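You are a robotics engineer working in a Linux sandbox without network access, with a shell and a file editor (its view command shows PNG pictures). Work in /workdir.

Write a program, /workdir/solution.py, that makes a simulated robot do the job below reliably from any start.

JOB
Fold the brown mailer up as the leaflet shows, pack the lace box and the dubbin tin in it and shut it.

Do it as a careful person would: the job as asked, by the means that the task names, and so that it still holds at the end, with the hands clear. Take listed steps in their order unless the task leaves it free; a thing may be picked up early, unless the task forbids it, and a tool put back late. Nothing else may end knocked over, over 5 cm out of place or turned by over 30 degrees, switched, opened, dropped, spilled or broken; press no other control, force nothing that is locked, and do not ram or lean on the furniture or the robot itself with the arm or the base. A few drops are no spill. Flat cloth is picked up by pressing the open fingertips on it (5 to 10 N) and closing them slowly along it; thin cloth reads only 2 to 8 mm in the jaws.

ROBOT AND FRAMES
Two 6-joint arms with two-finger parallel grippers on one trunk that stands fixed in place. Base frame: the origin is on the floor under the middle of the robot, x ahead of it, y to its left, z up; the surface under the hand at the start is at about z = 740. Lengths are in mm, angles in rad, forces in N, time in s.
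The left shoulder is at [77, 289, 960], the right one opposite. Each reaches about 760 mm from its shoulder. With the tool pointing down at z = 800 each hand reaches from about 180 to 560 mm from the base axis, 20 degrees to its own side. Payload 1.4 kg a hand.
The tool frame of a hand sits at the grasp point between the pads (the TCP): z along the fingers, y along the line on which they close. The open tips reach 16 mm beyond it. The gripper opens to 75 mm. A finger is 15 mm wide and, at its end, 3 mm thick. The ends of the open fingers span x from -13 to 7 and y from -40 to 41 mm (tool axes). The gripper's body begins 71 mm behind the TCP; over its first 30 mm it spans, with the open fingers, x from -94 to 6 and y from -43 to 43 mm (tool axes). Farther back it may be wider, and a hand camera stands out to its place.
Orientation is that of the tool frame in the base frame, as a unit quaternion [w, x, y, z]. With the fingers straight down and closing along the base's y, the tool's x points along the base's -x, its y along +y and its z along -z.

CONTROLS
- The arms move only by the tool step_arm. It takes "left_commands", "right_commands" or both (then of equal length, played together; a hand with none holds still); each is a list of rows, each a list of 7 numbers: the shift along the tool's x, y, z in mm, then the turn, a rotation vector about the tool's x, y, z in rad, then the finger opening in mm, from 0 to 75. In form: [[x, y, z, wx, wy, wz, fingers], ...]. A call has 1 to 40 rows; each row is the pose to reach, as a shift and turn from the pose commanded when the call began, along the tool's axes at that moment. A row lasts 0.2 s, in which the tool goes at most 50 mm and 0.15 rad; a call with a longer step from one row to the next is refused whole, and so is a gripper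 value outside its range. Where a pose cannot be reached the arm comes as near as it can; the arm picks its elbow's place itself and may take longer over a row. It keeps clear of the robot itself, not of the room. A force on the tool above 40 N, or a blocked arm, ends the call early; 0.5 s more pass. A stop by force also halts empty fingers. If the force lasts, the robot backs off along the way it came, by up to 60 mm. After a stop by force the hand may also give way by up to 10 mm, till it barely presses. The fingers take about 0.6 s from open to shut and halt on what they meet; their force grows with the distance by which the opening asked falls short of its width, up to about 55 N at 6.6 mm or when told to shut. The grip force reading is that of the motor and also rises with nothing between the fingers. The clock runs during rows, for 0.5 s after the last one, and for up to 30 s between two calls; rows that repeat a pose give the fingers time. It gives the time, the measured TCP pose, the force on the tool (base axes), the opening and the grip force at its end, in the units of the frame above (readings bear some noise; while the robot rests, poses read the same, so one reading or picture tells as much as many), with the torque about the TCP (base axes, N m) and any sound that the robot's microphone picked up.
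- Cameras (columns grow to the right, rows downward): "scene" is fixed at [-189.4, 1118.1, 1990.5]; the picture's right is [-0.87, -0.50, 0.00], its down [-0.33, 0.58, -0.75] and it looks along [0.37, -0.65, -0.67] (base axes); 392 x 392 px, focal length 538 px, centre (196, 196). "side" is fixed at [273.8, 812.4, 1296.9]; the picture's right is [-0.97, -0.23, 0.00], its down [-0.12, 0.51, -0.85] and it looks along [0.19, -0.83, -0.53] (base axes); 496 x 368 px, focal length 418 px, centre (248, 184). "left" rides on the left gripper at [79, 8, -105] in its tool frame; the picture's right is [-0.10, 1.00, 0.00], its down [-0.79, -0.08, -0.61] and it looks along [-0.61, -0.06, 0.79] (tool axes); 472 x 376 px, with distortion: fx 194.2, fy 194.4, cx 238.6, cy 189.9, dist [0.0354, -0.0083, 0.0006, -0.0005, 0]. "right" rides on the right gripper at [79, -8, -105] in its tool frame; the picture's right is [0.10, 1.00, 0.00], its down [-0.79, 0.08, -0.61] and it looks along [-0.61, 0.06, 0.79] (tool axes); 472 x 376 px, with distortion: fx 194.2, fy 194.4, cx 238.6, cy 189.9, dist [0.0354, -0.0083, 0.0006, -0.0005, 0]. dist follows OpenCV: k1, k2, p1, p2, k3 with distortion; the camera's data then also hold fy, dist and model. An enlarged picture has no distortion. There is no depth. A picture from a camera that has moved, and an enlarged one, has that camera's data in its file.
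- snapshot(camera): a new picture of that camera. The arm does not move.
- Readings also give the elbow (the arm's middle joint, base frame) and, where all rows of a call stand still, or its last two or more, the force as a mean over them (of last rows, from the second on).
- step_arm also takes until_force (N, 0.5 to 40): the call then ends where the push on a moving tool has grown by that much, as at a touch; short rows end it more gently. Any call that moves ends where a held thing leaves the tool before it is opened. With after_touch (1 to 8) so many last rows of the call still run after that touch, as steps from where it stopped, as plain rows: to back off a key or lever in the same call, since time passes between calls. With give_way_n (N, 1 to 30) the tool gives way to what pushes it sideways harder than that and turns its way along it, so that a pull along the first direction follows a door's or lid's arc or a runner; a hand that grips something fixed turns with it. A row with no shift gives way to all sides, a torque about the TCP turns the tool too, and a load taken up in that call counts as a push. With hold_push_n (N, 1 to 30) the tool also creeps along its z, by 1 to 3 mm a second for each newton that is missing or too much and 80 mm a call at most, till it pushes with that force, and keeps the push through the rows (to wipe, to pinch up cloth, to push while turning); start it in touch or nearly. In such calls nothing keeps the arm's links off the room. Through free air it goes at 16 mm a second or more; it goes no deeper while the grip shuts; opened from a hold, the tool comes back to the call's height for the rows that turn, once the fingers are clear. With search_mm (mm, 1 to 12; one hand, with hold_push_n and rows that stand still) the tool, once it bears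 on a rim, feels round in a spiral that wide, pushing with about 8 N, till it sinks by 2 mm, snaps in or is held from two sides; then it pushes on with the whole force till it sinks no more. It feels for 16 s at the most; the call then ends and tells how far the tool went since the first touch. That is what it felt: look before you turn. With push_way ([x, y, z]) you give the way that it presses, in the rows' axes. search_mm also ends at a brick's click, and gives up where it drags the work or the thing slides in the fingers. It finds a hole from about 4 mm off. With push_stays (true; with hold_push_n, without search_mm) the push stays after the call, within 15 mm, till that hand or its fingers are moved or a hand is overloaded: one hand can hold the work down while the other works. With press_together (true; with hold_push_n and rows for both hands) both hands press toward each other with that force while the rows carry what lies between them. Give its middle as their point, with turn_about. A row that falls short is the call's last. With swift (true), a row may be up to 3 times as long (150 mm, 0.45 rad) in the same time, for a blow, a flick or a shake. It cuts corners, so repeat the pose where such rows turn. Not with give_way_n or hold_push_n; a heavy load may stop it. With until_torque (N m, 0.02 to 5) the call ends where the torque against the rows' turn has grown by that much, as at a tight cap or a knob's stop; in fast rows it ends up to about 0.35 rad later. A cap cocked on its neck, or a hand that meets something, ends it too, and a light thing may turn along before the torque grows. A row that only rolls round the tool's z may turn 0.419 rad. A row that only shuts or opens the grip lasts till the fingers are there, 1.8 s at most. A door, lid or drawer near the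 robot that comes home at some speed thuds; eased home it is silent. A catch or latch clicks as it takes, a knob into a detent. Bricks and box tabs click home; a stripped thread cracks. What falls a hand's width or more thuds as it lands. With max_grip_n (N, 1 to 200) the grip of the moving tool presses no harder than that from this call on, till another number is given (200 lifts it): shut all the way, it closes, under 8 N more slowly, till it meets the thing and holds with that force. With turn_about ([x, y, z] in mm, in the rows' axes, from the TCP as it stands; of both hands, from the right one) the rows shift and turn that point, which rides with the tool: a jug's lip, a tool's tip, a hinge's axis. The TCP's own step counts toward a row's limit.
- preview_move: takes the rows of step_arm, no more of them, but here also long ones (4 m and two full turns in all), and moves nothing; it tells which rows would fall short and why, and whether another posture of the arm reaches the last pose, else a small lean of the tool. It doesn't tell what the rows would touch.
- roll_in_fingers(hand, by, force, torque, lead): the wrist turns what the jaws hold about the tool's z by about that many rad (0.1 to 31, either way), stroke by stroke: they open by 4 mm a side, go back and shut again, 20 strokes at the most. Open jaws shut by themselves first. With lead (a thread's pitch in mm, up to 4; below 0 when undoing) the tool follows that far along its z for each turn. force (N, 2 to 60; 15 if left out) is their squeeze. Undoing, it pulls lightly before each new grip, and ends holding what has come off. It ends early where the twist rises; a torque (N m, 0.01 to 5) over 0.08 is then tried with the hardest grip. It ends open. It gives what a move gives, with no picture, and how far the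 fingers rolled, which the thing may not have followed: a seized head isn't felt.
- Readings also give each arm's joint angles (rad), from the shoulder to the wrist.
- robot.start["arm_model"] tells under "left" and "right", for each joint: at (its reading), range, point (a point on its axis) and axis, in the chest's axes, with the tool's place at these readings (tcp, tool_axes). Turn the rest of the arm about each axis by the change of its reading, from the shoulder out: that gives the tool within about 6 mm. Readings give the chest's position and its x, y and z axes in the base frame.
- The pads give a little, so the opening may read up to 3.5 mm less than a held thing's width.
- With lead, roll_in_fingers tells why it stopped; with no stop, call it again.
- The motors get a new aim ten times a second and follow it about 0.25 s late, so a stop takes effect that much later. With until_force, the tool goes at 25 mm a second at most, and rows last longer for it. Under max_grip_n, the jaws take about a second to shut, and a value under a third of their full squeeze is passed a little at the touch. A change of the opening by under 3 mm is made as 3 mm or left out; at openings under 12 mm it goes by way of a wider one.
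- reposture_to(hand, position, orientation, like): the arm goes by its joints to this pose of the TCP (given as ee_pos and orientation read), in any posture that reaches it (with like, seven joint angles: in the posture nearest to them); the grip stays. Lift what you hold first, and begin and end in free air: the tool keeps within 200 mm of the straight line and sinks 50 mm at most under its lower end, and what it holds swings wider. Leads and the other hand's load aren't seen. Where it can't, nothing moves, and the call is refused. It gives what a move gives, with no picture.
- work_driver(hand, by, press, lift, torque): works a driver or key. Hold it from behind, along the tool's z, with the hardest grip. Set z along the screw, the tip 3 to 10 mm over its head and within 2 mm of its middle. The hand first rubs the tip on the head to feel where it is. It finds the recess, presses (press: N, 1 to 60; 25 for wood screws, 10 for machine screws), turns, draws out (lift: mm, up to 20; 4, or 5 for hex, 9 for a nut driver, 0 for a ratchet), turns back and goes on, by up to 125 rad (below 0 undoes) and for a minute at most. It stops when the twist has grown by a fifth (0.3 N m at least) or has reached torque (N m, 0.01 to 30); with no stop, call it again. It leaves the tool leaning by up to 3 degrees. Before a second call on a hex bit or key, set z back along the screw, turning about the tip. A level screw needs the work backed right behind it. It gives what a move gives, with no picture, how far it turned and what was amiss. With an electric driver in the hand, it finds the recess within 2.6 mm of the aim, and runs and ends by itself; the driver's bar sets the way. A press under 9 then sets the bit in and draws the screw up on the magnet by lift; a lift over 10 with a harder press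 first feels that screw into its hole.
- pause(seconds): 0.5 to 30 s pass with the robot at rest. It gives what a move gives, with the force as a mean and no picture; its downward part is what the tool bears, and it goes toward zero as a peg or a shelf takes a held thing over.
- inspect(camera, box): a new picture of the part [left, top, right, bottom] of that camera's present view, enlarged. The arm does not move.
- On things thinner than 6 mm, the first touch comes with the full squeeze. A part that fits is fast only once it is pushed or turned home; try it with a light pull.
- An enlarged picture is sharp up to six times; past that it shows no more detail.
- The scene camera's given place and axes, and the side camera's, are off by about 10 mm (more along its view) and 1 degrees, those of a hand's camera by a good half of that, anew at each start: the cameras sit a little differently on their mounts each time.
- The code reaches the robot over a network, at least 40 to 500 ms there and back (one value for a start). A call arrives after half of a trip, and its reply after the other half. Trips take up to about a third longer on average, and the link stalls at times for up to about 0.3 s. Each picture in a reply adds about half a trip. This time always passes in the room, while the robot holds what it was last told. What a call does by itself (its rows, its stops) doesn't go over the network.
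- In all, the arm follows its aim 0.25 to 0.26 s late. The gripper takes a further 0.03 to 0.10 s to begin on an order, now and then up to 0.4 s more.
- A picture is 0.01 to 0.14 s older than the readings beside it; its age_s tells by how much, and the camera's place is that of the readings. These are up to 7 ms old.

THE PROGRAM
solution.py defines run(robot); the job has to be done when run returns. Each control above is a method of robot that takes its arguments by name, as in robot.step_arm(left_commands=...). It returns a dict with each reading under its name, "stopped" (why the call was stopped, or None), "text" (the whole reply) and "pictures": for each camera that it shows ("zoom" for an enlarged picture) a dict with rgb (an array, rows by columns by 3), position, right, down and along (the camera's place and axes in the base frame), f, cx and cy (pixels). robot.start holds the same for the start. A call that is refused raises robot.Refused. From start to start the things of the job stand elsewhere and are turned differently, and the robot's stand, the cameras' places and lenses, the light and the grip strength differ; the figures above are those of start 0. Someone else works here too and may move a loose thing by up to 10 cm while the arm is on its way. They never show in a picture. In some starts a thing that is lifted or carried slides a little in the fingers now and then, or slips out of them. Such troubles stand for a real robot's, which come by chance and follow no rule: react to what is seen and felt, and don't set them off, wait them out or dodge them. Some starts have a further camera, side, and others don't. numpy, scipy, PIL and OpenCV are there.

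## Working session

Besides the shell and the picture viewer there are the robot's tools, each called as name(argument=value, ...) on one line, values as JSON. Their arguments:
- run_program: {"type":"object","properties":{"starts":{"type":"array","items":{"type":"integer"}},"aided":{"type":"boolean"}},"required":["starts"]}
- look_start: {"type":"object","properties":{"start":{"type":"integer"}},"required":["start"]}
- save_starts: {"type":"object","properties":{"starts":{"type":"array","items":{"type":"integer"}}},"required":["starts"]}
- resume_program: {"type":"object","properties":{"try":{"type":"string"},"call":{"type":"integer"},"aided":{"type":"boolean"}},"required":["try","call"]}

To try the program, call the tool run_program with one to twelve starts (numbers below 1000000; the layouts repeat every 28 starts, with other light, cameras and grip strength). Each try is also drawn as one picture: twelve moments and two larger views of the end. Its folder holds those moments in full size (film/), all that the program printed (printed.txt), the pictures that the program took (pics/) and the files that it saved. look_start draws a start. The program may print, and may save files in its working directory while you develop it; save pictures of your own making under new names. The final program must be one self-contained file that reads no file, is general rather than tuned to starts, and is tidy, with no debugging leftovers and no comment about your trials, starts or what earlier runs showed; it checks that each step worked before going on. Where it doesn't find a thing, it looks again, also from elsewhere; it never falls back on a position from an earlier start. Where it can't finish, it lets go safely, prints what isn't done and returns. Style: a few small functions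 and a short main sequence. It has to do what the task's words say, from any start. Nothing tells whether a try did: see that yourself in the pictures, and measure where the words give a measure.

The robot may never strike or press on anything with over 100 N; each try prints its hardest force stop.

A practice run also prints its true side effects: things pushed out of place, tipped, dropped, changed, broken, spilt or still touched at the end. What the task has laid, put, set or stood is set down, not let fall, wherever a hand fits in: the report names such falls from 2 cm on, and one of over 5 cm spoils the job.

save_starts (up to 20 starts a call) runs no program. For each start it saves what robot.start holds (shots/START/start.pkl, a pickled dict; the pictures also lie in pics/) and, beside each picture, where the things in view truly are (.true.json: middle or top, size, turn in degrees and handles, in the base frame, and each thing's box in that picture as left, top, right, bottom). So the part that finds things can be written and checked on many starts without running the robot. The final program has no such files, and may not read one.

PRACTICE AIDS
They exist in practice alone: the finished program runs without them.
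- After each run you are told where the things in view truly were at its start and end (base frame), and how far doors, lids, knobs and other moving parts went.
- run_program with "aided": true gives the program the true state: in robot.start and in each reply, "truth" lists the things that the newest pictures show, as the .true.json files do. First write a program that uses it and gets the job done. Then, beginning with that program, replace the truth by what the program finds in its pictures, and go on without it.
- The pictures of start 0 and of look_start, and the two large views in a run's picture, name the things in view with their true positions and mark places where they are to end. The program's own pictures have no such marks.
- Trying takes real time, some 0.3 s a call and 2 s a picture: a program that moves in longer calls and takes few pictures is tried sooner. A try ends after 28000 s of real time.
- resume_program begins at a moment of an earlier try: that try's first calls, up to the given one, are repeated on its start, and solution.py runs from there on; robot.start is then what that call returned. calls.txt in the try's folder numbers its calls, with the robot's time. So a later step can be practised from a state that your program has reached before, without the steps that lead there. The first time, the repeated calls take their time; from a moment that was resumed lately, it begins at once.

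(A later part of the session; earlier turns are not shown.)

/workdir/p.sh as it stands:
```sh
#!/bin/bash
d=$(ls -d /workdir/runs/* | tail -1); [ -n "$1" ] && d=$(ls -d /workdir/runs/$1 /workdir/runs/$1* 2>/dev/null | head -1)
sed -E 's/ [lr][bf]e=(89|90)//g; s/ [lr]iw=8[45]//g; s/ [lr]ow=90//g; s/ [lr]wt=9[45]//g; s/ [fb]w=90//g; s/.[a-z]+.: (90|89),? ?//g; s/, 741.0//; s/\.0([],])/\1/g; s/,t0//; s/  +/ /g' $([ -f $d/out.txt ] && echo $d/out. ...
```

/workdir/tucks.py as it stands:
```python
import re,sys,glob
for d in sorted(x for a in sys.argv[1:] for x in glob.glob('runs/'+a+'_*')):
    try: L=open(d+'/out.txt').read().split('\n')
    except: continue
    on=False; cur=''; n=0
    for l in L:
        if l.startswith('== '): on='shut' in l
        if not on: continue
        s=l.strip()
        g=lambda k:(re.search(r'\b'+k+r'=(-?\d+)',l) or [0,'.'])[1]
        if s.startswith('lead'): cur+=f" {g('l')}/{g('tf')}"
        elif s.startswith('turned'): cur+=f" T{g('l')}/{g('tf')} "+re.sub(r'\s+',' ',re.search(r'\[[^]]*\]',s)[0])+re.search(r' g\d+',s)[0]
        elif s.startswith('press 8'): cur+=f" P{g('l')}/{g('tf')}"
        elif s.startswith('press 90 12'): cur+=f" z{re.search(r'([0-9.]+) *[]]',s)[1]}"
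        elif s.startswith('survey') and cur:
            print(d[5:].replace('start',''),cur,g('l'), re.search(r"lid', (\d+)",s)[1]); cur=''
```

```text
off #588 [-17.6 -59.4 144.7] F [0.2 0.5 0.7] g70 M[378.0, 1.0, 741.0],-91.0,t0 bw=91 fw=89 l=91 lbe=90 lfe=90 liw=85 llw=90 low=90 lwt=94 rlw=93 rwt=9
  survey [374.3  -3.9] -91.8 [('lid', 89), ('tuck', 86)] 0.04 #592 M[378.0, 1.0, 741.0],-91.0,t0 lbe=90 lfe=90 liw=85 llw=90 low=90 lwt=94 rbe=90 rfe=
END 592 1106 lac[387.0, -23.0, 751.0],89.0,t0 inM[23.8  9.4  8. ] dub[382.0, 51.0, 752.0],-44.0,t0 inM[-50.1   3.1   9. ]

start 33: the program ran to its end; ended at 1512 s after 928 calls; force stops 1, the hardest at 40 N; side effects: none; picture: runs/076_start33/film.png
truly, at the start (base frame, mm): brown mailer middle [285.0, 86.0, 741.0], turned -89.0 degrees; lace box middle [510.0, -162.0, 748.0], turned -46.0 degrees; brown mailer inside top [289.0, 86.0, 743.0], turned -89.0 degrees; dubbin tin middle [516.0, 395.0, 749.0], turned 150.0 degrees; brown mailer right outer wall middle [288.0, -44.0, 741.0], turned to -0.0 degrees (shut 90.0, open 0.0); brown mailer right wall top middle [289.0, -79.0, 741.0], turned to 0.0 degrees (shut 90.0, open 0.0); brown mailer right inner wall middle [290.0, -114.0, 741.0], turned to 0.0 degrees (shut 90.0, open 0.0); brown mailer right front ear middle [199.0, -38.0, 741.0], turned to -0.0 degrees (shut 90.0, open 0.0); brown mailer right back ear middle [377.0, -33.0, 741.0], turned to 0.0 degrees (shut 90.0, open 0.0); brown mailer front wall middle [194.0, 83.0, 741.0], turned to 0.0 degrees (shut 90.0, open 0.0); brown mailer back wall middle [375.0, 88.0, 741.0], turned to -0.0 degrees (shut 90.0, open 0.0); brown mailer right lid wing middle [468.0, -20.0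, 741.0], turned to 0.0 degrees (shut 90.0, open 0.0); brown mailer lid middle [464.0, 90.0, 741.0], turned to -0.0 degrees (shut 90.0, open 0.0); brown mailer left outer wall middle [281.0, 215.0, 741.0], turned to -0.0 degrees (shut 90.0, open 0.0); brown mailer left front ear middle [192.0, 204.0, 741.0], turned to -0.0 degrees (shut 90.0, open 0.0); brown mailer left inner wall middle [279.0, 285.0, 741.0], turned to 0.0 degrees (shut 90.0, open 0.0)
truly, at the end (base frame, mm): brown mailer middle [408.0, -184.0, 800.0], turned -166.0 degrees; lace box middle [381.0, -203.0, 763.0], turned 15.0 degrees; brown mailer inside top [408.0, -185.0, 797.0], turned -166.0 degrees; dubbin tin middle [482.0, -214.0, 752.0], turned 49.0 degrees; brown mailer back wall middle [416.0, -215.0, 741.0], turned to 89.6 degrees (shut 90.0, open 0.0); brown mailer right lid wing middle [347.0, -323.0, 766.0], turned to 74.5 degrees (shut 90.0, open 0.0); brown mailer right back ear middle [323.0, -237.0, 768.0], turned to 89.5 degrees (shut 90.0, open 0.0); brown mailer right inner wall middle [327.0, -237.0, 801.0], turned to 86.4 degrees (shut 90.0, open 0.0); brown mailer left back ear middle [508.0, -190.0, 768.0], turned to 89.5 degrees (shut 90.0, open 0.0); brown mailer right outer wall middle [320.0, -239.0, 801.0], turned to 89.6 degrees (shut 90.0, open 0.0); brown mailer front wall middle [415.0, -214.0, 860.0], turned to 89.6 degrees (shut 90.0, open 0.0); brown mailer left inner wall middle [504.0, -192.0, 801.0], turned to 85.7 degrees (shut 90.0, open 0.0); brown mailer right wall top middle [331.0, -268.0, 801.0], turned to 93.0 degrees (shut 90.0, open 0.0); brown mailer left outer wall middle [511.0, -190.0, 801.0], turned to 89.6 degrees (shut 90.0, open 0.0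); brown mailer right front ear middle [323.0, -236.0, 834.0], turned to 89.5 degrees (shut 90.0, open 0.0); brown mailer left front ear middle [508.0, -190.0, 834.0], turned to 89.5 degrees (shut 90.0, open 0.0)
truly, parts that move: brown mailer right outer wall turns from 90 (shut) to 0 (open) degrees: -0 at the start, -0 to 90.5 on the way, 89.6 at the end; brown mailer right wall top turns from 90 (shut) to 0 (open) degrees: 0 at the start, -0.4 to 99.3 on the way, 93 at the end; brown mailer right inner wall turns from 90 (shut) to 0 (open) degrees: 0 at the start, -0.6 to 109.9 on the way, 86.4 at the end; brown mailer right front ear turns from 90 (shut) to 0 (open) degrees: -0 at the start, -56 to 154.2 on the way, 89.5 at the end; brown mailer right back ear turns from 90 (shut) to 0 (open) degrees: 0 at the start, -57.6 to 146.3 on the way, 89.5 at the end; brown mailer front wall turns from 90 (shut) to 0 (open) degrees: 0 at the start, 0 to 154.2 on the way, 89.6 at the end; brown mailer back wall turns from 90 (shut) to 0 (open) degrees: -0 at the start, -0.1 to 154.7 on the way, 89.6 at the end; brown mailer right lid wing turns from 90 (shut) to 0 (open) degrees: 0 at the start, -1 to 160.5 on the way, 74.5 at the end
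  File "solution.py", line 181, in aim
<run_path>.Failed: the right hand cannot reach its work

start 38: the program ran to its end; ended at 1317 s after 618 calls; force stops 0; side effects: none; picture: runs/076_start38/film.png
truly, at the start (base frame, mm): brown mailer middle [352.0, -7.0, 741.0], turned -10.0 degrees; lace box middle [373.0, -262.0, 748.0], turned 90.0 degrees; brown mailer inside top [353.0, -3.0, 743.0], turned -10.0 degrees; dubbin tin middle [449.0, 437.0, 749.0], turned -158.0 degrees; brown mailer lid middle [382.0, 170.0, 741.0], turned to -0.0 degrees (shut 90.0, open 0.0); brown mailer front wall middle [337.0, -96.0, 741.0], turned to 0.0 degrees (shut 90.0, open 0.0); brown mailer tuck flap middle [396.0, 254.0, 741.0], turned to -0.0 degrees (shut 90.0, open 0.0); brown mailer left front ear middle [218.0, -74.0, 741.0], turned to -0.0 degrees (shut 90.0, open 0.0); brown mailer left lid wing middle [273.0, 189.0, 741.0], turned to 0.0 degrees (shut 90.0, open 0.0); brown mailer right lid wing middle [491.0, 153.0, 741.0], turned to 0.0 degrees (shut 90.0, open 0.0); brown mailer back wall middle [367.0, 83.0, 741.0], turned to -0.0 degrees (shut 90.0, open 0.0); brown mailer left outer wall middle [224.0, 15.0, 741.0], turned to -0.0 degrees (shut 90.0, open 0.0); brown mailer right front ear middle [457.0, -115.0, 741.0], turned to -0.0 degrees (shut 90.0, open 0.0); brown mailer left wall top middle [190.0, 21.0, 741.0], turned to -0.0 degrees (shut 90.0, open 0.0); brown mailer right outer wall middle [481.0, -28.0, 741.0], turned to -0.0 degrees (shut 90.0, open 0.0); brown mailer left back ear middle [248.0, 101.0, 741.0], turned to 0.0 degrees (shut 90.0, open 0.0)
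truly, at the end (base frame, mm): brown mailer middle [363.0, -15.0, 741.0], turned -91.0 degrees; lace box middle [363.0, -41.0, 751.0], turned 88.0 degrees; brown mailer inside top [367.0, -15.0, 743.0], turned -91.0 degrees; dubbin tin middle [366.0, 35.0, 752.0], turned 82.0 degrees; brown mailer left wall top middle [365.0, 80.0, 804.0], turned to 94.1 degrees (shut 90.0, open 0.0); brown mailer right wall top middle [361.0, -110.0, 804.0], turned to 94.4 degrees (shut 90.0, open 0.0); brown mailer left outer wall middle [365.0, 84.0, 773.0], turned to 89.6 degrees (shut 90.0, open 0.0); brown mailer right front ear middle [327.0, -109.0, 772.0], turned to 89.5 degrees (shut 90.0, open 0.0); brown mailer left front ear middle [332.0, 81.0, 772.0], turned to 89.5 degrees (shut 90.0, open 0.0); brown mailer right outer wall middle [360.0, -113.0, 773.0], turned to 89.6 degrees (shut 90.0, open 0.0); brown mailer left lid wing middle [365.0, 71.0, 779.0], turned to 92.2 degrees (shut 90.0, open 0.0); brown mailer left inner wall middle [365.0, 77.0, 773.0], turned to 85.2 degrees (shut 90.0, open 0.0); brown mailer right inner wall middle [361.0, -106.0, 773.0], turned to 84.9 degrees (shut 90.0, open 0.0); brown mailer right lid wing middle [361.0, -100.0, 779.0], turned to 93.6 degrees (shut 90.0, open 0.0); brown mailer left back ear middle [397.0, 80.0, 771.0], turned to 89.5 degrees (shut 90.0, open 0.0); brown mailer right back ear middle [393.0, -111.0, 771.0], turned to 89.5 degrees (shut 90.0, open 0.0)
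truly, parts that move: brown mailer lid turns from 90 (shut) to 0 (open) degrees: -0 at the start, -63.2 to 91.1 on the way, 91.1 at the end; brown mailer front wall turns from 90 (shut) to 0 (open) degrees: 0 at the start, 0 to 154.4 on the way, 89.2 at the end; brown mailer tuck flap turns from 90 (shut) to 0 (open) degrees: -0 at the start, -0 to 122.7 on the way, 88.5 at the end; brown mailer left front ear turns from 90 (shut) to 0 (open) degrees: -0 at the start, -56.9 to 151.4 on the way, 89.5 at the end; brown mailer left lid wing turns from 90 (shut) to 0 (open) degrees: 0 at the start, -5.9 to 162.5 on the way, 92.2 at the end; brown mailer right lid wing turns from 90 (shut) to 0 (open) degrees: 0 at the start, -1.2 to 160.9 on the way, 93.6 at the end; brown mailer back wall turns from 90 (shut) to 0 (open) degrees: -0 at the start, -0 to 158.4 on the way, 91.2 at the end; brown mailer left outer wall turns from 90 (shut) to 0 (open) degrees: -0 at the start, -0 to 90.4 on the way, 89.6 at the end
off #614 [-19.4 -60.3 146.8] F [0.  0.4 0.8] g70 M[363.0, -15.0, 741.0],-91.0,t0 bw=91 fw=89 l=91 lbe=90 lfe=90 liw=85 llw=92 low=90 lwt=94 rlw=94 rwt
  survey [375.3  -6.5] -89.5 [('lid', 88), ('tuck', 87)] 0.03 #618 M[363.0, -15.0, 741.0],-91.0,t0 lbe=90 lfe=90 liw=85 llw=92 low=90 lwt=94 rbe=90 rf
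END 618 1315 lac[363.0, -41.0, 751.0],88.0,t0 inM[26.   0.5  8. ] dub[366.0, 35.0, 752.0],82.0,t0 inM[-50.    2.1   9. ]

start 42: the program ran to its end; ended at 1081 s after 628 calls; force stops 0; side effects: none; picture: runs/076_start42/film.png
truly, at the start (base frame, mm): brown mailer middle [357.0, 102.0, 741.0], turned -74.0 degrees; lace box middle [367.0, -225.0, 748.0], turned -137.0 degrees; brown mailer inside top [360.0, 104.0, 743.0], turned -74.0 degrees; dubbin tin middle [390.0, 407.0, 749.0], turned -96.0 degrees; brown mailer right front ear middle [305.0, -39.0, 741.0], turned to -0.0 degrees (shut 90.0, open 0.0); brown mailer front wall middle [270.0, 77.0, 741.0], turned to 0.0 degrees (shut 90.0, open 0.0); brown mailer right outer wall middle [393.0, -22.0, 741.0], turned to -0.0 degrees (shut 90.0, open 0.0); brown mailer right wall top middle [402.0, -56.0, 741.0], turned to 0.0 degrees (shut 90.0, open 0.0); brown mailer right inner wall middle [412.0, -89.0, 741.0], turned to 0.0 degrees (shut 90.0, open 0.0); brown mailer left inner wall middle [301.0, 294.0, 741.0], turned to 0.0 degrees (shut 90.0, open 0.0); brown mailer left wall top middle [311.0, 261.0, 741.0], turned to 0.0 degrees (shut 90.0, open 0.0); brown mailer left outer wall middle [320.0, 227.0, 741.0], turned to -0.0 degrees (shut 90.0, open 0.0); brown mailer left back ear middle [408.0, 244.0, 741.0], turned to 0.0 degrees (shut 90.0, open 0.0); brown mailer right back ear middle [476.0, 11.0, 741.0], turned to 0.0 degrees (shut 90.0, open 0.0); brown mailer left front ear middle [237.0, 194.0, 741.0], turned to -0.0 degrees (shut 90.0, open 0.0); brown mailer back wall middle [444.0, 128.0, 741.0], turned to -0.0 degrees (shut 90.0, open 0.0)
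truly, at the end (base frame, mm): brown mailer middle [381.0, -15.0, 741.0], turned -90.0 degrees; lace box middle [387.0, -39.0, 751.0], turned -90.0 degrees; brown mailer inside top [385.0, -15.0, 743.0], turned -90.0 degrees; dubbin tin middle [384.0, 36.0, 752.0], turned 115.0 degrees; brown mailer left wall top middle [381.0, 80.0, 804.0], turned to 91.9 degrees (shut 90.0, open 0.0); brown mailer right wall top middle [381.0, -110.0, 804.0], turned to 94.1 degrees (shut 90.0, open 0.0); brown mailer left front ear middle [348.0, 80.0, 772.0], turned to 89.5 degrees (shut 90.0, open 0.0); brown mailer left outer wall middle [381.0, 84.0, 773.0], turned to 89.6 degrees (shut 90.0, open 0.0); brown mailer right front ear middle [348.0, -110.0, 772.0], turned to 89.5 degrees (shut 90.0, open 0.0); brown mailer right outer wall middle [381.0, -114.0, 773.0], turned to 89.6 degrees (shut 90.0, open 0.0); brown mailer left lid wing middle [381.0, 71.0, 779.0], turned to 91.3 degrees (shut 90.0, open 0.0); brown mailer left inner wall middle [381.0, 76.0, 773.0], turned to 87.4 degrees (shut 90.0, open 0.0); brown mailer right inner wall middle [381.0, -106.0, 773.0], turned to 85.2 degrees (shut 90.0, open 0.0); brown mailer right lid wing middle [382.0, -101.0, 779.0], turned to 93.1 degrees (shut 90.0, open 0.0); brown mailer left back ear middle [413.0, 80.0, 771.0], turned to 89.5 degrees (shut 90.0, open 0.0); brown mailer right back ear middle [414.0, -110.0, 771.0], turned to 89.5 degrees (shut 90.0, open 0.0)
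truly, parts that move: brown mailer right front ear turns from 90 (shut) to 0 (open) degrees: -0 at the start, -70.8 to 153.6 on the way, 89.5 at the end; brown mailer front wall turns from 90 (shut) to 0 (open) degrees: 0 at the start, 0 to 158.8 on the way, 89.2 at the end; brown mailer right outer wall turns from 90 (shut) to 0 (open) degrees: -0 at the start, -0 to 90.4 on the way, 89.6 at the end; brown mailer right wall top turns from 90 (shut) to 0 (open) degrees: 0 at the start, -0.1 to 98.7 on the way, 94.1 at the end; brown mailer right inner wall turns from 90 (shut) to 0 (open) degrees: 0 at the start, -0.1 to 110.7 on the way, 85.2 at the end; brown mailer left inner wall turns from 90 (shut) to 0 (open) degrees: 0 at the start, -0.1 to 109.8 on the way, 87.4 at the end; brown mailer left wall top turns from 90 (shut) to 0 (open) degrees: 0 at the start, -0.7 to 99.5 on the way, 91.9 at the end; brown mailer left outer wall turns from 90 (shut) to 0 (open) degrees: -0 at the start, -0 to 90.4 on the way, 89.6 at the end
off #624 [-18.  -60.8 145.3] F [ 0.1 -0.3  1. ] g70 M[381.0, -15.0, 741.0],-90.0,t0 bw=91 fw=89 l=91 lbe=90 lfe=90 liw=87 llw=91 low=90 lwt=93 rlw=93 
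  survey [374.8  -8.8] -89.1 [('lid', 89), ('tuck', 86)] 0.04 #628 M[381.0, -15.0, 741.0],-90.0,t0 lbe=90 lfe=90 liw=87 llw=91 low=90 lwt=92 rbe=90 rf
END 628 1081 lac[387.0, -39.0, 751.0],-90.0,t0 inM[24.  6.  8.] dub[384.0, 36.0, 752.0],115.0,t0 inM[-51.   3.   9.]

start 43: the program ran to its end; ended at 1141 s after 611 calls; force stops 0; side effects: none; picture: runs/076_start43/film.png
truly, at the start (base frame, mm): brown mailer middle [521.0, 51.0, 741.0], turned 5.0 degrees; lace box middle [547.0, -247.0, 748.0], turned -143.0 degrees; brown mailer inside top [521.0, 55.0, 743.0], turned 5.0 degrees; dubbin tin middle [493.0, 399.0, 749.0], turned -5.0 degrees; brown mailer tuck flap middle [498.0, 315.0, 741.0], turned to -0.0 degrees (shut 90.0, open 0.0); brown mailer left lid wing middle [396.0, 221.0, 741.0], turned to 0.0 degrees (shut 90.0, open 0.0); brown mailer lid middle [506.0, 230.0, 741.0], turned to -0.0 degrees (shut 90.0, open 0.0)
truly, at the end (base frame, mm): brown mailer middle [379.0, -15.0, 742.0], turned -91.0 degrees; lace box middle [386.0, -38.0, 751.0], turned -91.0 degrees; brown mailer inside top [383.0, -15.0, 743.0], turned -91.0 degrees; dubbin tin middle [382.0, 36.0, 752.0], turned -125.0 degrees; brown mailer left wall top middle [380.0, 80.0, 804.0], turned to 94.8 degrees (shut 90.0, open 0.0); brown mailer right wall top middle [378.0, -110.0, 804.0], turned to 93.9 degrees (shut 90.0, open 0.0); brown mailer left front ear middle [347.0, 81.0, 772.0], turned to 89.5 degrees (shut 90.0, open 0.0); brown mailer left outer wall middle [380.0, 84.0, 773.0], turned to 89.6 degrees (shut 90.0, open 0.0); brown mailer right outer wall middle [378.0, -113.0, 773.0], turned to 89.6 degrees (shut 90.0, open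 0.0); brown mailer right front ear middle [345.0, -110.0, 772.0], turned to 89.5 degrees (shut 90.0, open 0.0); brown mailer left inner wall middle [380.0, 77.0, 773.0], turned to 85.2 degrees (shut 90.0, open 0.0); brown mailer left lid wing middle [381.0, 71.0, 779.0], turned to 93.1 degrees (shut 90.0, open 0.0); brown mailer right inner wall middle [378.0, -106.0, 773.0], turned to 85.5 degrees (shut 90.0, open 0.0); brown mailer right lid wing middle [378.0, -101.0, 779.0], turned to 92.8 degrees (shut 90.0, open 0.0); brown mailer left back ear middle [413.0, 80.0, 771.0], turned to 89.5 degrees (shut 90.0, open 0.0); brown mailer right back ear middle [410.0, -110.0, 771.0], turned to 89.5 degrees (shut 90.0, open 0.0)
truly, parts that move: brown mailer tuck flap turns from 90 (shut) to 0 (open) degrees: -0 at the start, -0 to 120.8 on the way, 88.5 at the end; brown mailer left lid wing turns from 90 (shut) to 0 (open) degrees: 0 at the start, -4.7 to 160.2 on the way, 93.1 at the end; brown mailer lid turns from 90 (shut) to 0 (open) degrees: -0 at the start, -64.7 to 91.1 on the way, 91.1 at the end; brown mailer left front ear turns from 90 (shut) to 0 (open) degrees: -0 at the start, -68 to 151.6 on the way, 89.5 at the end; brown mailer left back ear turns from 90 (shut) to 0 (open) degrees: 0 at the start, -72.2 to 150 on the way, 89.5 at the end; brown mailer left wall top turns from 90 (shut) to 0 (open) degrees: 0 at the start, 0 to 98.6 on the way, 94.8 at the end; brown mailer left outer wall turns from 90 (shut) to 0 (open) degrees: -0 at the start, -0 to 90.4 on the way, 89.6 at the end; brown mailer left inner wall turns from 90 (shut) to 0 (open) degrees: 0 at the start, -0.1 to 109.8 on the way, 85.2 at the end
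off #607 [-18.4 -61.1 144.8] F [ 0.9 -0.3  0.5] g70 M[379.0, -15.0, 741.0],-91.0,t0 bw=91 fw=89 l=91 lbe=90 lfe=90 liw=85 llw=93 low=90 lwt=95 rlw=93 
  survey [376.1  -4.2] -89.6 [('lid', 89), ('tuck', 86)] 0.05 #611 M[379.0, -15.0, 742.0],-91.0,t0 lbe=90 lfe=90 liw=85 llw=93 low=90 lwt=95 rbe=90 rf
END 611 1140 lac[386.0, -38.0, 751.0],-91.0,t0 inM[22.9  7.4  8. ] dub[382.0, 36.0, 752.0],-125.0,t0 inM[-51.    2.1   9. ]

start 44: the program ran to its end; ended at 1060 s after 610 calls; force stops 1, the hardest at 40 N; side effects: none; picture: runs/076_start44/film.png
truly, at the start (base frame, mm): brown mailer middle [275.0, -59.0, 741.0], turned -64.0 degrees; lace box middle [196.0, -397.0, 748.0], turned 70.0 degrees; brown mailer inside top [279.0, -57.0, 743.0], turned -64.0 degrees; dubbin tin middle [419.0, 413.0, 749.0], turned -59.0 degrees; brown mailer right wall top middle [347.0, -207.0, 741.0], turned to 0.0 degrees (shut 90.0, open 0.0); brown mailer right outer wall middle [332.0, -176.0, 741.0], turned to -0.0 degrees (shut 90.0, open 0.0); brown mailer right inner wall middle [362.0, -238.0, 741.0], turned to 0.0 degrees (shut 90.0, open 0.0); brown mailer right front ear middle [248.0, -207.0, 741.0], turned to -0.0 degrees (shut 90.0, open 0.0); brown mailer right back ear middle [408.0, -129.0, 741.0], turned to 0.0 degrees (shut 90.0, open 0.0); brown mailer front wall middle [194.0, -99.0, 741.0], turned to 0.0 degrees (shut 90.0, open 0.0); brown mailer back wall middle [356.0, -20.0, 741.0], turned to -0.0 degrees (shut 90.0, open 0.0); brown mailer right lid wing middle [485.0, -80.0, 741.0], turned to 0.0 degrees (shut 90.0, open 0.0); brown mailer lid middle [436.0, 19.0, 741.0], turned to -0.0 degrees (shut 90.0, open 0.0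); brown mailer left front ear middle [142.0, 11.0, 741.0], turned to -0.0 degrees (shut 90.0, open 0.0); brown mailer left outer wall middle [218.0, 58.0, 741.0], turned to -0.0 degrees (shut 90.0, open 0.0); brown mailer left back ear middle [302.0, 89.0, 741.0], turned to 0.0 degrees (shut 90.0, open 0.0)
truly, at the end (base frame, mm): brown mailer middle [371.0, -20.0, 741.0], turned -89.0 degrees; lace box middle [375.0, -47.0, 751.0], turned -90.0 degrees; brown mailer inside top [375.0, -19.0, 743.0], turned -89.0 degrees; dubbin tin middle [374.0, 32.0, 752.0], turned -177.0 degrees; brown mailer right wall top middle [372.0, -115.0, 804.0], turned to 91.1 degrees (shut 90.0, open 0.0); brown mailer left wall top middle [370.0, 76.0, 804.0], turned to 94.0 degrees (shut 90.0, open 0.0); brown mailer right outer wall middle [372.0, -118.0, 773.0], turned to 89.6 degrees (shut 90.0, open 0.0); brown mailer right front ear middle [339.0, -115.0, 772.0], turned to 89.5 degrees (shut 90.0, open 0.0); brown mailer left outer wall middle [370.0, 79.0, 773.0], turned to 89.6 degrees (shut 90.0, open 0.0); brown mailer right inner wall middle [372.0, -111.0, 773.0], turned to 88.2 degrees (shut 90.0, open 0.0); brown mailer right lid wing middle [373.0, -106.0, 779.0], turned to 91.9 degrees (shut 90.0, open 0.0); brown mailer left inner wall middle [370.0, 72.0, 773.0], turned to 85.3 degrees (shut 90.0, open 0.0); brown mailer left lid wing middle [370.0, 66.0, 779.0], turned to 93.2 degrees (shut 90.0, open 0.0); brown mailer right back ear middle [404.0, -114.0, 771.0], turned to 89.5 degrees (shut 90.0, open 0.0); brown mailer left back ear middle [402.0, 76.0, 771.0], turned to 89.5 degrees (shut 90.0, open 0.0); brown mailer lid middle [371.0, -20.0, 802.0], turned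 to 91.1 degrees (shut 90.0, open 0.0)
truly, parts that move: brown mailer right wall top turns from 90 (shut) to 0 (open) degrees: 0 at the start, -0.1 to 99.3 on the way, 91.1 at the end; brown mailer right outer wall turns from 90 (shut) to 0 (open) degrees: -0 at the start, -0 to 90.4 on the way, 89.6 at the end; brown mailer right inner wall turns from 90 (shut) to 0 (open) degrees: 0 at the start, 0 to 111 on the way, 88.2 at the end; brown mailer right front ear turns from 90 (shut) to 0 (open) degrees: -0 at the start, -73.8 to 153.3 on the way, 89.5 at the end; brown mailer right back ear turns from 90 (shut) to 0 (open) degrees: 0 at the start, -72.8 to 145.7 on the way, 89.5 at the end; brown mailer front wall turns from 90 (shut) to 0 (open) degrees: 0 at the start, 0 to 159.7 on the way, 89.2 at the end; brown mailer back wall turns from 90 (shut) to 0 (open) degrees: -0 at the start, -0 to 159.4 on the way, 91.1 at the end; brown mailer right lid wing turns from 90 (shut) to 0 (open) degrees: 0 at the start, -2.2 to 160.2 on the way, 91.9 at the end
off #606 [-19.5 -57.8 138.1] F [ 0.2 -0.1  0.9] g70 M[371.0, -20.0, 741.0],-89.0,t0 bw=91 fw=89 l=91 lbe=90 lfe=90 liw=85 llw=93 low=90 lwt=94 rlw=92 
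  survey [376.7  -3.2] -88.2 [('lid', 87), ('tuck', 87)] 0.03 #610 M[371.0, -20.0, 741.0],-89.0,t0 lbe=90 lfe=90 liw=85 llw=93 low=90 lwt=94 rbe=90 rf
END 610 1060 lac[375.0, -47.0, 751.0],-90.0,t0 inM[27.1  3.5  8. ] dub[374.0, 32.0, 752.0],-177.0,t0 inM[-51.9   3.9   9. ]

start 45: the program ran to its end; ended at 1154 s after 648 calls; force stops 1, the hardest at 41 N; side effects: none; picture: runs/076_start45/film.png
truly, at the start (base frame, mm): brown mailer middle [472.0, -21.0, 741.0], turned -54.0 degrees; lace box middle [424.0, -321.0, 748.0], turned -128.0 degrees; brown mailer inside top [476.0, -18.0, 743.0], turned -54.0 degrees; dubbin tin middle [582.0, 330.0, 749.0], turned 136.0 degrees; brown mailer front wall middle [399.0, -74.0, 741.0], turned to 0.0 degrees (shut 90.0, open 0.0); brown mailer right front ear middle [471.0, -171.0, 741.0], turned to -0.0 degrees (shut 90.0, open 0.0); brown mailer left front ear middle [329.0, 25.0, 741.0], turned to -0.0 degrees (shut 90.0, open 0.0); brown mailer right outer wall middle [549.0, -126.0, 741.0], turned to -0.0 degrees (shut 90.0, open 0.0); brown mailer right wall top middle [569.0, -154.0, 741.0], turned to 0.0 degrees (shut 90.0, open 0.0); brown mailer right inner wall middle [589.0, -182.0, 741.0], turned to 0.0 degrees (shut 90.0, open 0.0); brown mailer left outer wall middle [396.0, 85.0, 741.0], turned to -0.0 degrees (shut 90.0, open 0.0); brown mailer back wall middle [546.0, 33.0, 741.0], turned to -0.0 degrees (shut 90.0, open 0.0); brown mailer right back ear middle [616.0, -66.0, 741.0], turned to 0.0 degrees (shut 90.0, open 0.0); brown mailer left wall top middle [376.0, 113.0, 741.0], turned to 0.0 degrees (shut 90.0, open 0.0); brown mailer left inner wall middle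 [355.0, 141.0, 741.0], turned to 0.0 degrees (shut 90.0, open 0.0); brown mailer left back ear middle [473.0, 130.0, 741.0], turned to 0.0 degrees (shut 90.0, open 0.0)
truly, at the end (base frame, mm): brown mailer middle [386.0, -5.0, 741.0], turned -89.0 degrees; lace box middle [393.0, -30.0, 751.0], turned -90.0 degrees; brown mailer inside top [390.0, -5.0, 743.0], turned -89.0 degrees; dubbin tin middle [388.0, 44.0, 752.0], turned 107.0 degrees; brown mailer left wall top middle [385.0, 90.0, 804.0], turned to 94.1 degrees (shut 90.0, open 0.0); brown mailer right wall top middle [387.0, -101.0, 804.0], turned to 94.4 degrees (shut 90.0, open 0.0); brown mailer left front ear middle [352.0, 89.0, 772.0], turned to 89.5 degrees (shut 90.0, open 0.0); brown mailer left outer wall middle [385.0, 93.0, 773.0], turned to 89.6 degrees (shut 90.0, open 0.0); brown mailer right outer wall middle [387.0, -104.0, 773.0], turned to 89.6 degrees (shut 90.0, open 0.0); brown mailer right front ear middle [354.0, -101.0, 772.0], turned to 89.5 degrees (shut 90.0, open 0.0); brown mailer left lid wing middle [386.0, 82.0, 779.0], turned to 89.1 degrees (shut 90.0, open 0.0); brown mailer left inner wall middle [385.0, 86.0, 773.0], turned to 85.2 degrees (shut 90.0, open 0.0); brown mailer right inner wall middle [387.0, -97.0, 773.0], turned to 85.0 degrees (shut 90.0, open 0.0); brown mailer right lid wing middle [388.0, -91.0, 779.0], turned to 94.1 degrees (shut 90.0, open 0.0); brown mailer left back ear middle [417.0, 90.0, 771.0], turned to 89.5 degrees (shut 90.0, open 0.0); brown mailer right back ear middle [419.0, -100.0, 771.0], turned to 89.5 degrees (shut 90.0, open 0.0)
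truly, parts that move: brown mailer front wall turns from 90 (shut) to 0 (open) degrees: 0 at the start, 0 to 154.9 on the way, 89.2 at the end; brown mailer right front ear turns from 90 (shut) to 0 (open) degrees: -0 at the start, -58.2 to 146.7 on the way, 89.5 at the end; brown mailer left front ear turns from 90 (shut) to 0 (open) degrees: -0 at the start, -58.2 to 149.6 on the way, 89.5 at the end; brown mailer right outer wall turns from 90 (shut) to 0 (open) degrees: -0 at the start, -0 to 90.4 on the way, 89.6 at the end; brown mailer right wall top turns from 90 (shut) to 0 (open) degrees: 0 at the start, -0.1 to 98.1 on the way, 94.4 at the end; brown mailer right inner wall turns from 90 (shut) to 0 (open) degrees: 0 at the start, 0 to 108.3 on the way, 85 at the end; brown mailer left outer wall turns from 90 (shut) to 0 (open) degrees: -0 at the start, -0 to 90.4 on the way, 89.6 at the end; brown mailer back wall turns from 90 (shut) to 0 (open) degrees: -0 at the start, -0 to 157.8 on the way, 91.2 at the end
off #644 [-15.9 -58.4 142.2] F [-0.7 -0.1  1.2] g70 M[386.0, -5.0, 741.0],-89.0,t0 bw=91 fw=89 l=91 lbe=90 lfe=90 liw=85 llw=89 low=90 lwt=94 rlw=94 r
  survey [378.2   3. ] -88.5 [('lid', 88), ('tuck', 87)] 0.05 #648 M[386.0, -5.0, 741.0],-89.0,t0 lbe=90 lfe=90 liw=85 llw=89 low=90 lwt=94 rbe=90 rfe
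END 648 1153 lac[393.0, -30.0, 751.0],-90.0,t0 inM[25.1  6.6  8. ] dub[388.0, 44.0, 752.0],107.0,t0 inM[-49.    2.9   9. ]

start 50: the program ran to its end; ended at 1069 s after 618 calls; force stops 0; side effects: none; picture: runs/076_start50/film.png
truly, at the start (base frame, mm): brown mailer middle [415.0, 87.0, 741.0], turned 64.0 degrees; lace box middle [291.0, -228.0, 748.0], turned -125.0 degrees; brown mailer inside top [411.0, 89.0, 743.0], turned 64.0 degrees; dubbin tin middle [401.0, 434.0, 749.0], turned 137.0 degrees; brown mailer left back ear middle [282.0, 17.0, 741.0], turned to 0.0 degrees (shut 90.0, open 0.0); brown mailer right lid wing middle [301.0, 265.0, 741.0], turned to 0.0 degrees (shut 90.0, open 0.0); brown mailer left wall top middle [343.0, -61.0, 741.0], turned to 0.0 degrees (shut 90.0, open 0.0); brown mailer left inner wall middle [328.0, -92.0, 741.0], turned to 0.0 degrees (shut 90.0, open 0.0); brown mailer right back ear middle [387.0, 235.0, 741.0], turned to 0.0 degrees (shut 90.0, open 0.0); brown mailer left outer wall middle [358.0, -30.0, 741.0], turned to -0.0 degrees (shut 90.0, open 0.0); brown mailer lid middle [253.0, 165.0, 741.0], turned to -0.0 degrees (shut 90.0, open 0.0); brown mailer back wall middle [333.0, 127.0, 741.0], turned to -0.0 degrees (shut 90.0, open 0.0); brown mailer left lid wing middle [205.0, 66.0, 741.0], turned to 0.0 degrees (shut 90.0, open 0.0); brown mailer tuck flap middle [176.0, 202.0, 741.0], turned to -0.0 degrees (shut 90.0, open 0.0); brown mailer right outer wall middle [471.0, 204.0, 741.0], turned to -0.0 degrees (shut 90.0, open 0.0); brown mailer left front ear middle [443.0, -61.0, 741.0], turned to -0.0 degrees (shut 90.0, open 0.0)
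truly, at the end (base frame, mm): brown mailer middle [391.0, -12.0, 741.0], turned -89.0 degrees; lace box middle [396.0, -38.0, 751.0], turned -89.0 degrees; brown mailer inside top [395.0, -12.0, 743.0], turned -89.0 degrees; dubbin tin middle [393.0, 39.0, 752.0], turned 18.0 degrees; brown mailer left wall top middle [388.0, 83.0, 804.0], turned to 93.8 degrees (shut 90.0, open 0.0); brown mailer right wall top middle [393.0, -108.0, 804.0], turned to 94.4 degrees (shut 90.0, open 0.0); brown mailer left front ear middle [355.0, 82.0, 772.0], turned to 89.5 degrees (shut 90.0, open 0.0); brown mailer left outer wall middle [388.0, 86.0, 773.0], turned to 89.6 degrees (shut 90.0, open 0.0); brown mailer right front ear middle [360.0, -108.0, 772.0], turned to 89.5 degrees (shut 90.0, open 0.0); brown mailer right outer wall middle [393.0, -111.0, 773.0], turned to 89.6 degrees (shut 90.0, open 0.0); brown mailer left lid wing middle [389.0, 74.0, 779.0], turned to 91.2 degrees (shut 90.0, open 0.0); brown mailer left inner wall middle [389.0, 79.0, 773.0], turned to 85.6 degrees (shut 90.0, open 0.0); brown mailer right lid wing middle [393.0, -98.0, 779.0], turned to 92.6 degrees (shut 90.0, open 0.0); brown mailer right inner wall middle [393.0, -104.0, 773.0], turned to 84.9 degrees (shut 90.0, open 0.0); brown mailer left back ear middle [421.0, 83.0, 771.0], turned to 89.5 degrees (shut 90.0, open 0.0); brown mailer right back ear middle [425.0, -107.0, 771.0], turned to 89.5 degrees (shut 90.0, open 0.0)
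truly, parts that move: brown mailer left back ear turns from 90 (shut) to 0 (open) degrees: 0 at the start, -59.4 to 149.6 on the way, 89.5 at the end; brown mailer right lid wing turns from 90 (shut) to 0 (open) degrees: 0 at the start, -1.6 to 160 on the way, 92.6 at the end; brown mailer left wall top turns from 90 (shut) to 0 (open) degrees: 0 at the start, -0.6 to 99.6 on the way, 93.8 at the end; brown mailer left inner wall turns from 90 (shut) to 0 (open) degrees: 0 at the start, -0.2 to 109.9 on the way, 85.6 at the end; brown mailer right back ear turns from 90 (shut) to 0 (open) degrees: 0 at the start, -59.4 to 144.9 on the way, 89.5 at the end; brown mailer left outer wall turns from 90 (shut) to 0 (open) degrees: -0 at the start, -0 to 90.4 on the way, 89.6 at the end; brown mailer lid turns from 90 (shut) to 0 (open) degrees: -0 at the start, -61.2 to 91.1 on the way, 91.1 at the end; brown mailer back wall turns from 90 (shut) to 0 (open) degrees: -0 at the start, -0 to 155.3 on the way, 91.2 at the end
off #614 [-17.3 -61.2 143.9] F [-0.3  0.   0.2] g70 M[391.0, -12.0, 741.0],-89.0,t0 bw=91 fw=89 l=91 lbe=90 lfe=90 liw=86 llw=91 low=90 lwt=94 rlw=93 
  survey [376. -18.] -88.6 [('lid', 89), ('tuck', 86)] 0.05 #618 M[391.0, -12.0, 741.0],-89.0,t0 lbe=90 lfe=90 liw=86 llw=91 low=90 lwt=94 rbe=90 rfe=
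END 618 1068 lac[396.0, -38.0, 751.0],-89.0,t0 inM[26.1  4.5  8. ] dub[393.0, 39.0, 752.0],18.0,t0 inM[-51.    2.9   9. ]
```

```bash
cd /workdir; ./p.sh 076_start33 | sed -n '/== shut/,$p' | sed -E 's/ [lr][bf]e=[0-9]+//g; s/ [lr](wt|iw|ow)=[0-9]+//g; s/ [bf]w=[0-9]+//g; s/lag\[[^]]*\]//' | cut -c1-135 | head -42; for s in 28 29 44 45; do echo "-- $s"; ./p.sh 076_start$s | grep -B1 -iE 'stop' | cut -c1-150 | head -4; done
```

```text
== shut 843 1401 cpu 41
nudged #845 [101. -3.6 46.7] F [-0.7 1.3 -0.3] g0 M[391, 2],-88 l=-31 llw=84 rlw=93
lid -20 #861 [ 52.1 94.5 140.2] F [ 0.5 -1.5 0.6] g0 M[391, 2],-88 l=-13 llw=84 rlw=93 tf=56
lid 0 #862 [ 51.8 64.4 147.7] F [ 0.2 -2.6 0.4] g0 M[391, 2, 742],-89 l=2 llw=84 rlw=93 tf=56
lid 15 #863 [ 51.2 40.9 146.2] F [-0. -1.8 -0.6] g0 M[390, 2],-89 l=17 llw=84 rlw=93 tf=56
lid 30 #864 [ 51.4 20.5 140.9] F [-1. -3.5 -1.3] g0 M[389, 1],-89 l=29 llw=85 rlw=93 tf=56
lid 45 #865 [ 51.1 0.4 127.7] F [-1.2 -2.3 -0. ] g0 M[371, 1],-98 l=29 llw=84 rlw=93 tf=56
lid 60 #866 [ 51. -14.3 108.9] F [-1. -2.4 -1. ] g0 M[354, 4],-107 l=29 llw=84 rlw=93 tf=56
let go #867 [131.2 19.1 153.6] F [1.1 2.1 0.6] g0 M[354, 4],-107 l=4 llw=84 rlw=93 tf=56
lead  #871 [-35.1 -8.6 151.1] F [ 3. -0.4 -2.5] g75 M[354, 4],-107 l=23 llw=84 rlw=93 tf=98
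lead  #874 [-30. -23.8 123.5] F [-2.2 0.4 0.3] g75 M[354, 4],-107 l=17 llw=84 rlw=93 tf=58
lead  #877 [-30.9 -16. 116. ] F [-6. 0.8 -7.9] g70 M[354, 4, 742],-107 l=15 llw=84 rlw=93 tf=68
lead  #880 [-38.3 -7.3 113.1] F [-1.9 -2.9 -6.7] g58 M[360, 3, 742],-102 l=17 llw=84 rlw=93 tf=77
lead  #883 [-39.8 -7.9 111. ] F [ 1.9 -4.4 -2.1] g52 M[361, 1],-98 l=19 llw=84 rlw=93 tf=81
lead  #886 [-39.2 -9.9 109.9] F [ 2.8 -3.6 -0.7] g52 M[360, -1],-97 l=20 llw=84 rlw=93 tf=82
lead  #889 [-36.2 -17. 103.2] F [ 4.1 -1.6 -6.9] g52 M[356, -5],-97 l=28 llw=84 rlw=93 tf=81
lead  #893 [-37.9 -10.4 110.9] F [ 1.1 -1. -4.1] g52 M[357, -9, 747],-98,t3 l=21 llw=86 rlw=93 tf=82
turned #897 [-34.1 21.1 115.7] F [ -4.2 0.4 -17.9] g52 M[359, -7, 761],-98,t15 l=39 llw=87 rlw=93 tf=81
press 85 0 #899 [-33.6 5.3 95.8] F [ -0.2 -2. -12.2] g71 M[358, -6],-96 l=37 llw=87 rlw=93 tf=65
press 90 3 #900 [-32. 5.7 93.6] F [ 3.1 3.3 -21.5] g72 M[357, -7, 742],-96 l=39 llw=87 rlw=93 tf=65
press 90 12 #901 [-32.1 4.6 89.3] F [ 3. 2.9 -25. ] g72 M[357, -7, 742],-96 l=39 llw=87 rlw=93 tf=65
STOP 902 stopped in row 9 (right hand): the held thing left the tool; the commanded pose is now the measured one
off #903 [-15.3 -59.5 108.5] F [ 0.5 -0.8 -0.2] g70 M[317, -16],-94 l=16 llw=87 rlw=93 tf=60
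 survey [ 402.8 -178.8] -33.8 [('lid', 16), ('tuck', 67)] 0.13 #907 M[395, -120, 759],-162,t17 llw=87 rlw=93 tf=56
 tipped -1 [450. 57. 873.]
 tipped -1 [449. 47. 868.]
 tipped -2 [446. 39. 863.]
 tipped -2 [443. 30. 857.]
 survey [ 408.2 -238.8] -24.4 [('lid', 21), ('tuck', 95)] 0.15 #910 M[408, -184, 800],-166,t90 l=2 rlw=74 tf=52
 tipped -1 [439. 18. 858.]
 tipped -2 [436. 5. 859.]
 tipped -2 [432. -7. 859.]
 tipped -2 [427. -19. 860.]
 survey [ 418.1 -241.7] 13.8 [('lid', -25), ('tuck', 95)] 0.06 #913 M[408, -184, 800],-166,t90 l=2 rlw=74 tf=52
nudged #915 [96.5 -6.2 47.4] F [-1.6 1. -0.2] g0 M[408, -184, 800],-166,t90 rlw=74
 tipped -1 [ 428. -381. 886.]
 tipped -3 [ 437. -375. 883.]
 tipped -5 [ 445. -368. 881.]
 tipped -7 [ 452. -361. 877.]
 tipped -9 [ 459. -353. 874.]
 tipped -10 [ 464. -345. 870.]
 tipped -11 [ 468. -336. 866.]
-- 28
jaw 70 19 lag[ 7.9 -2. -2.8] #509 [70.2 -9.6 18.7] F [-0.3 0.4 -1.5] g36 M[374, -3],-92 bw=88 fw=88 liw=57 low=89 lwt=98
STOP 510 stopped in row 2 (right hand): the force on the tool passed its limit at 40 N (the readings are from after the stop); the commanded pose is n
--
lead lag[9.8 5.7 5.1] #695 [-34.7 -12.3 110.2] F [ 0.5 1.2 -2.1] g44 M[377, -9],-91 bw=91 l=48 liw=86 llw=93 rlw=95 tf=116
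-- 29
nudged #318 [188.4 135.9 134.3] F [-0.4 -0.2 -0. ] g0 M[369, 1],-88 bw=91 fw=91 l=-28 lbe=87 lfe=85 rbe=85 rfe=88 rlw=1
STOP 321 stopped in row 3 (right hand): the force on the tool passed its limit at 40 N (the readings are from after the stop); the commanded pose is n
-- 44
nudged #314 [189. 133.6 134.5] F [0.6 2.1 0.2] g0 M[367, -21],-91 bw=92 fw=91 l=-29 lbe=85 lfe=88 rbe=84 rfe=88 rlw=1
STOP 317 stopped in row 3 (right hand): the force on the tool passed its limit at 40 N (the readings are from after the stop); the commanded pose is n
-- 45
lay [-11.4 -6.8] 47 far 724.0 near 256.0 #76 M[386, -41, 742],-48 
STOP 78 stopped in row 19 (right hand): the force on the tool passed its limit at 41 N (the readings are from after the stop); the commanded pose is n
--
lead lag[-7.2 -8.8 12.5] #478 [ 54.9 77.5 116.5] F [-2.9 -5.3 4.2] g34 M[386, -3],-90 bw=89 fw=89 l=-27 llw=139 tf=10
```

```bash
cd /workdir; python3 tucks.py 076 | cut -c1-130; python3 sides.py 076 | grep -oE 'up\[.*' | tr '\n' ';'
```

```text
076_25  34/66 47/70 46/87 45/105 47/115 47/121 54/120 62/116 T70/103 [-32.3 -11.7 89.3] g45 P82/97 z61.3 . 89
076_28  36/69 48/73 48/86 46/103 48/116 46/117 54/117 61/114 T72/102 [-32.9 -13.9 88.4] g45 P79/99 z62.6 . 89
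076_29  37/63 49/68 50/82 48/105 46/117 48/120 54/120 59/121 T77/100 [-28.7 -14.5 78.8] g44 P84/95 z60.6 . 88
076_30  34/69 47/72 47/87 47/102 48/115 48/118 55/118 62/116 T71/103 [-33. -14.7 87.9] g43 P80/98 z61.2 . 89
076_31  34/69 47/72 47/86 45/106 46/117 47/123 53/122 62/118 T72/103 [-32.2 -14.5 87.6] g44 P80/98 z61.4 . 89
076_33  23/98 17/58 15/68 17/77 19/81 20/82 28/81 21/82 T39/81 [-34.1 21.1 115.7] g52 P37/65 z89.3 . 16
076_38  34/68 47/71 47/88 46/105 46/120 46/123 53/121 60/118 T70/103 [-33.5 -13.4 89.6] g44 P78/99 z60.9 . 88
076_42  34/69 46/72 46/88 47/102 48/115 48/119 54/118 62/114 T70/103 [-32.5 -14.4 88.7] g46 P77/100 z62.5 . 89
076_43  34/70 48/72 47/87 48/103 49/113 48/118 55/121 61/118 T71/103 [-33.9 -11.1 88.3] g44 P80/98 z60.9 . 89
076_44  38/64 51/66 50/82 48/104 47/116 48/119 55/118 61/116 T77/100 [-33.2 -15. 79.8] g45 P83/96 z61.1 . 87
076_45  35/67 47/74 48/86 47/102 49/114 49/117 56/117 61/116 T74/102 [-31.7 -13.7 85.1] g45 P82/96 z62.6 . 88
076_50  34/66 47/73 47/87 47/103 49/115 50/117 56/117 62/114 T72/102 [-32.8 -15.5 87.7] g45 P80/98 z62.4 . 89
up[19,5,64] roll[58,98] p74 2 ;up[24,7,64] roll[56,99] p71 2 ;up[23,8,63] roll[58,98] p74 2 ;up[22,6,63] roll[57,98] p69 2 ;up[21,6,62] roll[56,99] p69 2 ;up[18,5,63] roll[58,99] p77 2 ;up[20,6,65] roll[57,98] p70 2 ;up[18,5,64] roll[57,99] p70 2 ;up[19,5,64] roll[58,98] p70 2 ;up[32,9,60] roll[55,98] p73 2 ;up[22,6,65] roll[54,99] p70 2 ;up[18,5,61] roll[60,99] p70 2 ;up[25,7,63] roll[56,98] p76 2 ;up[23,9,62] roll[59,98] p71 2 ;up[26,5,64] roll[55,98] p69 2 ;up[20,5,63] roll[56,99] p70 2 ;up[19,10,63] roll[60,98] p74 2 ;up[21,9,63] roll[59,98] p70 2 ;up[16,9,64] roll[55,99] p69 2 ;up[19,9,63] roll[56,99] p69 2 ;up[31,5,67] roll[55,98] p72 2 ;up[17,5,64] roll[58,98] p74 2 ;up[27,6,61] roll[60,98] p75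 2 ;up[20,5,64] roll[55,99] p70 2 ;
```

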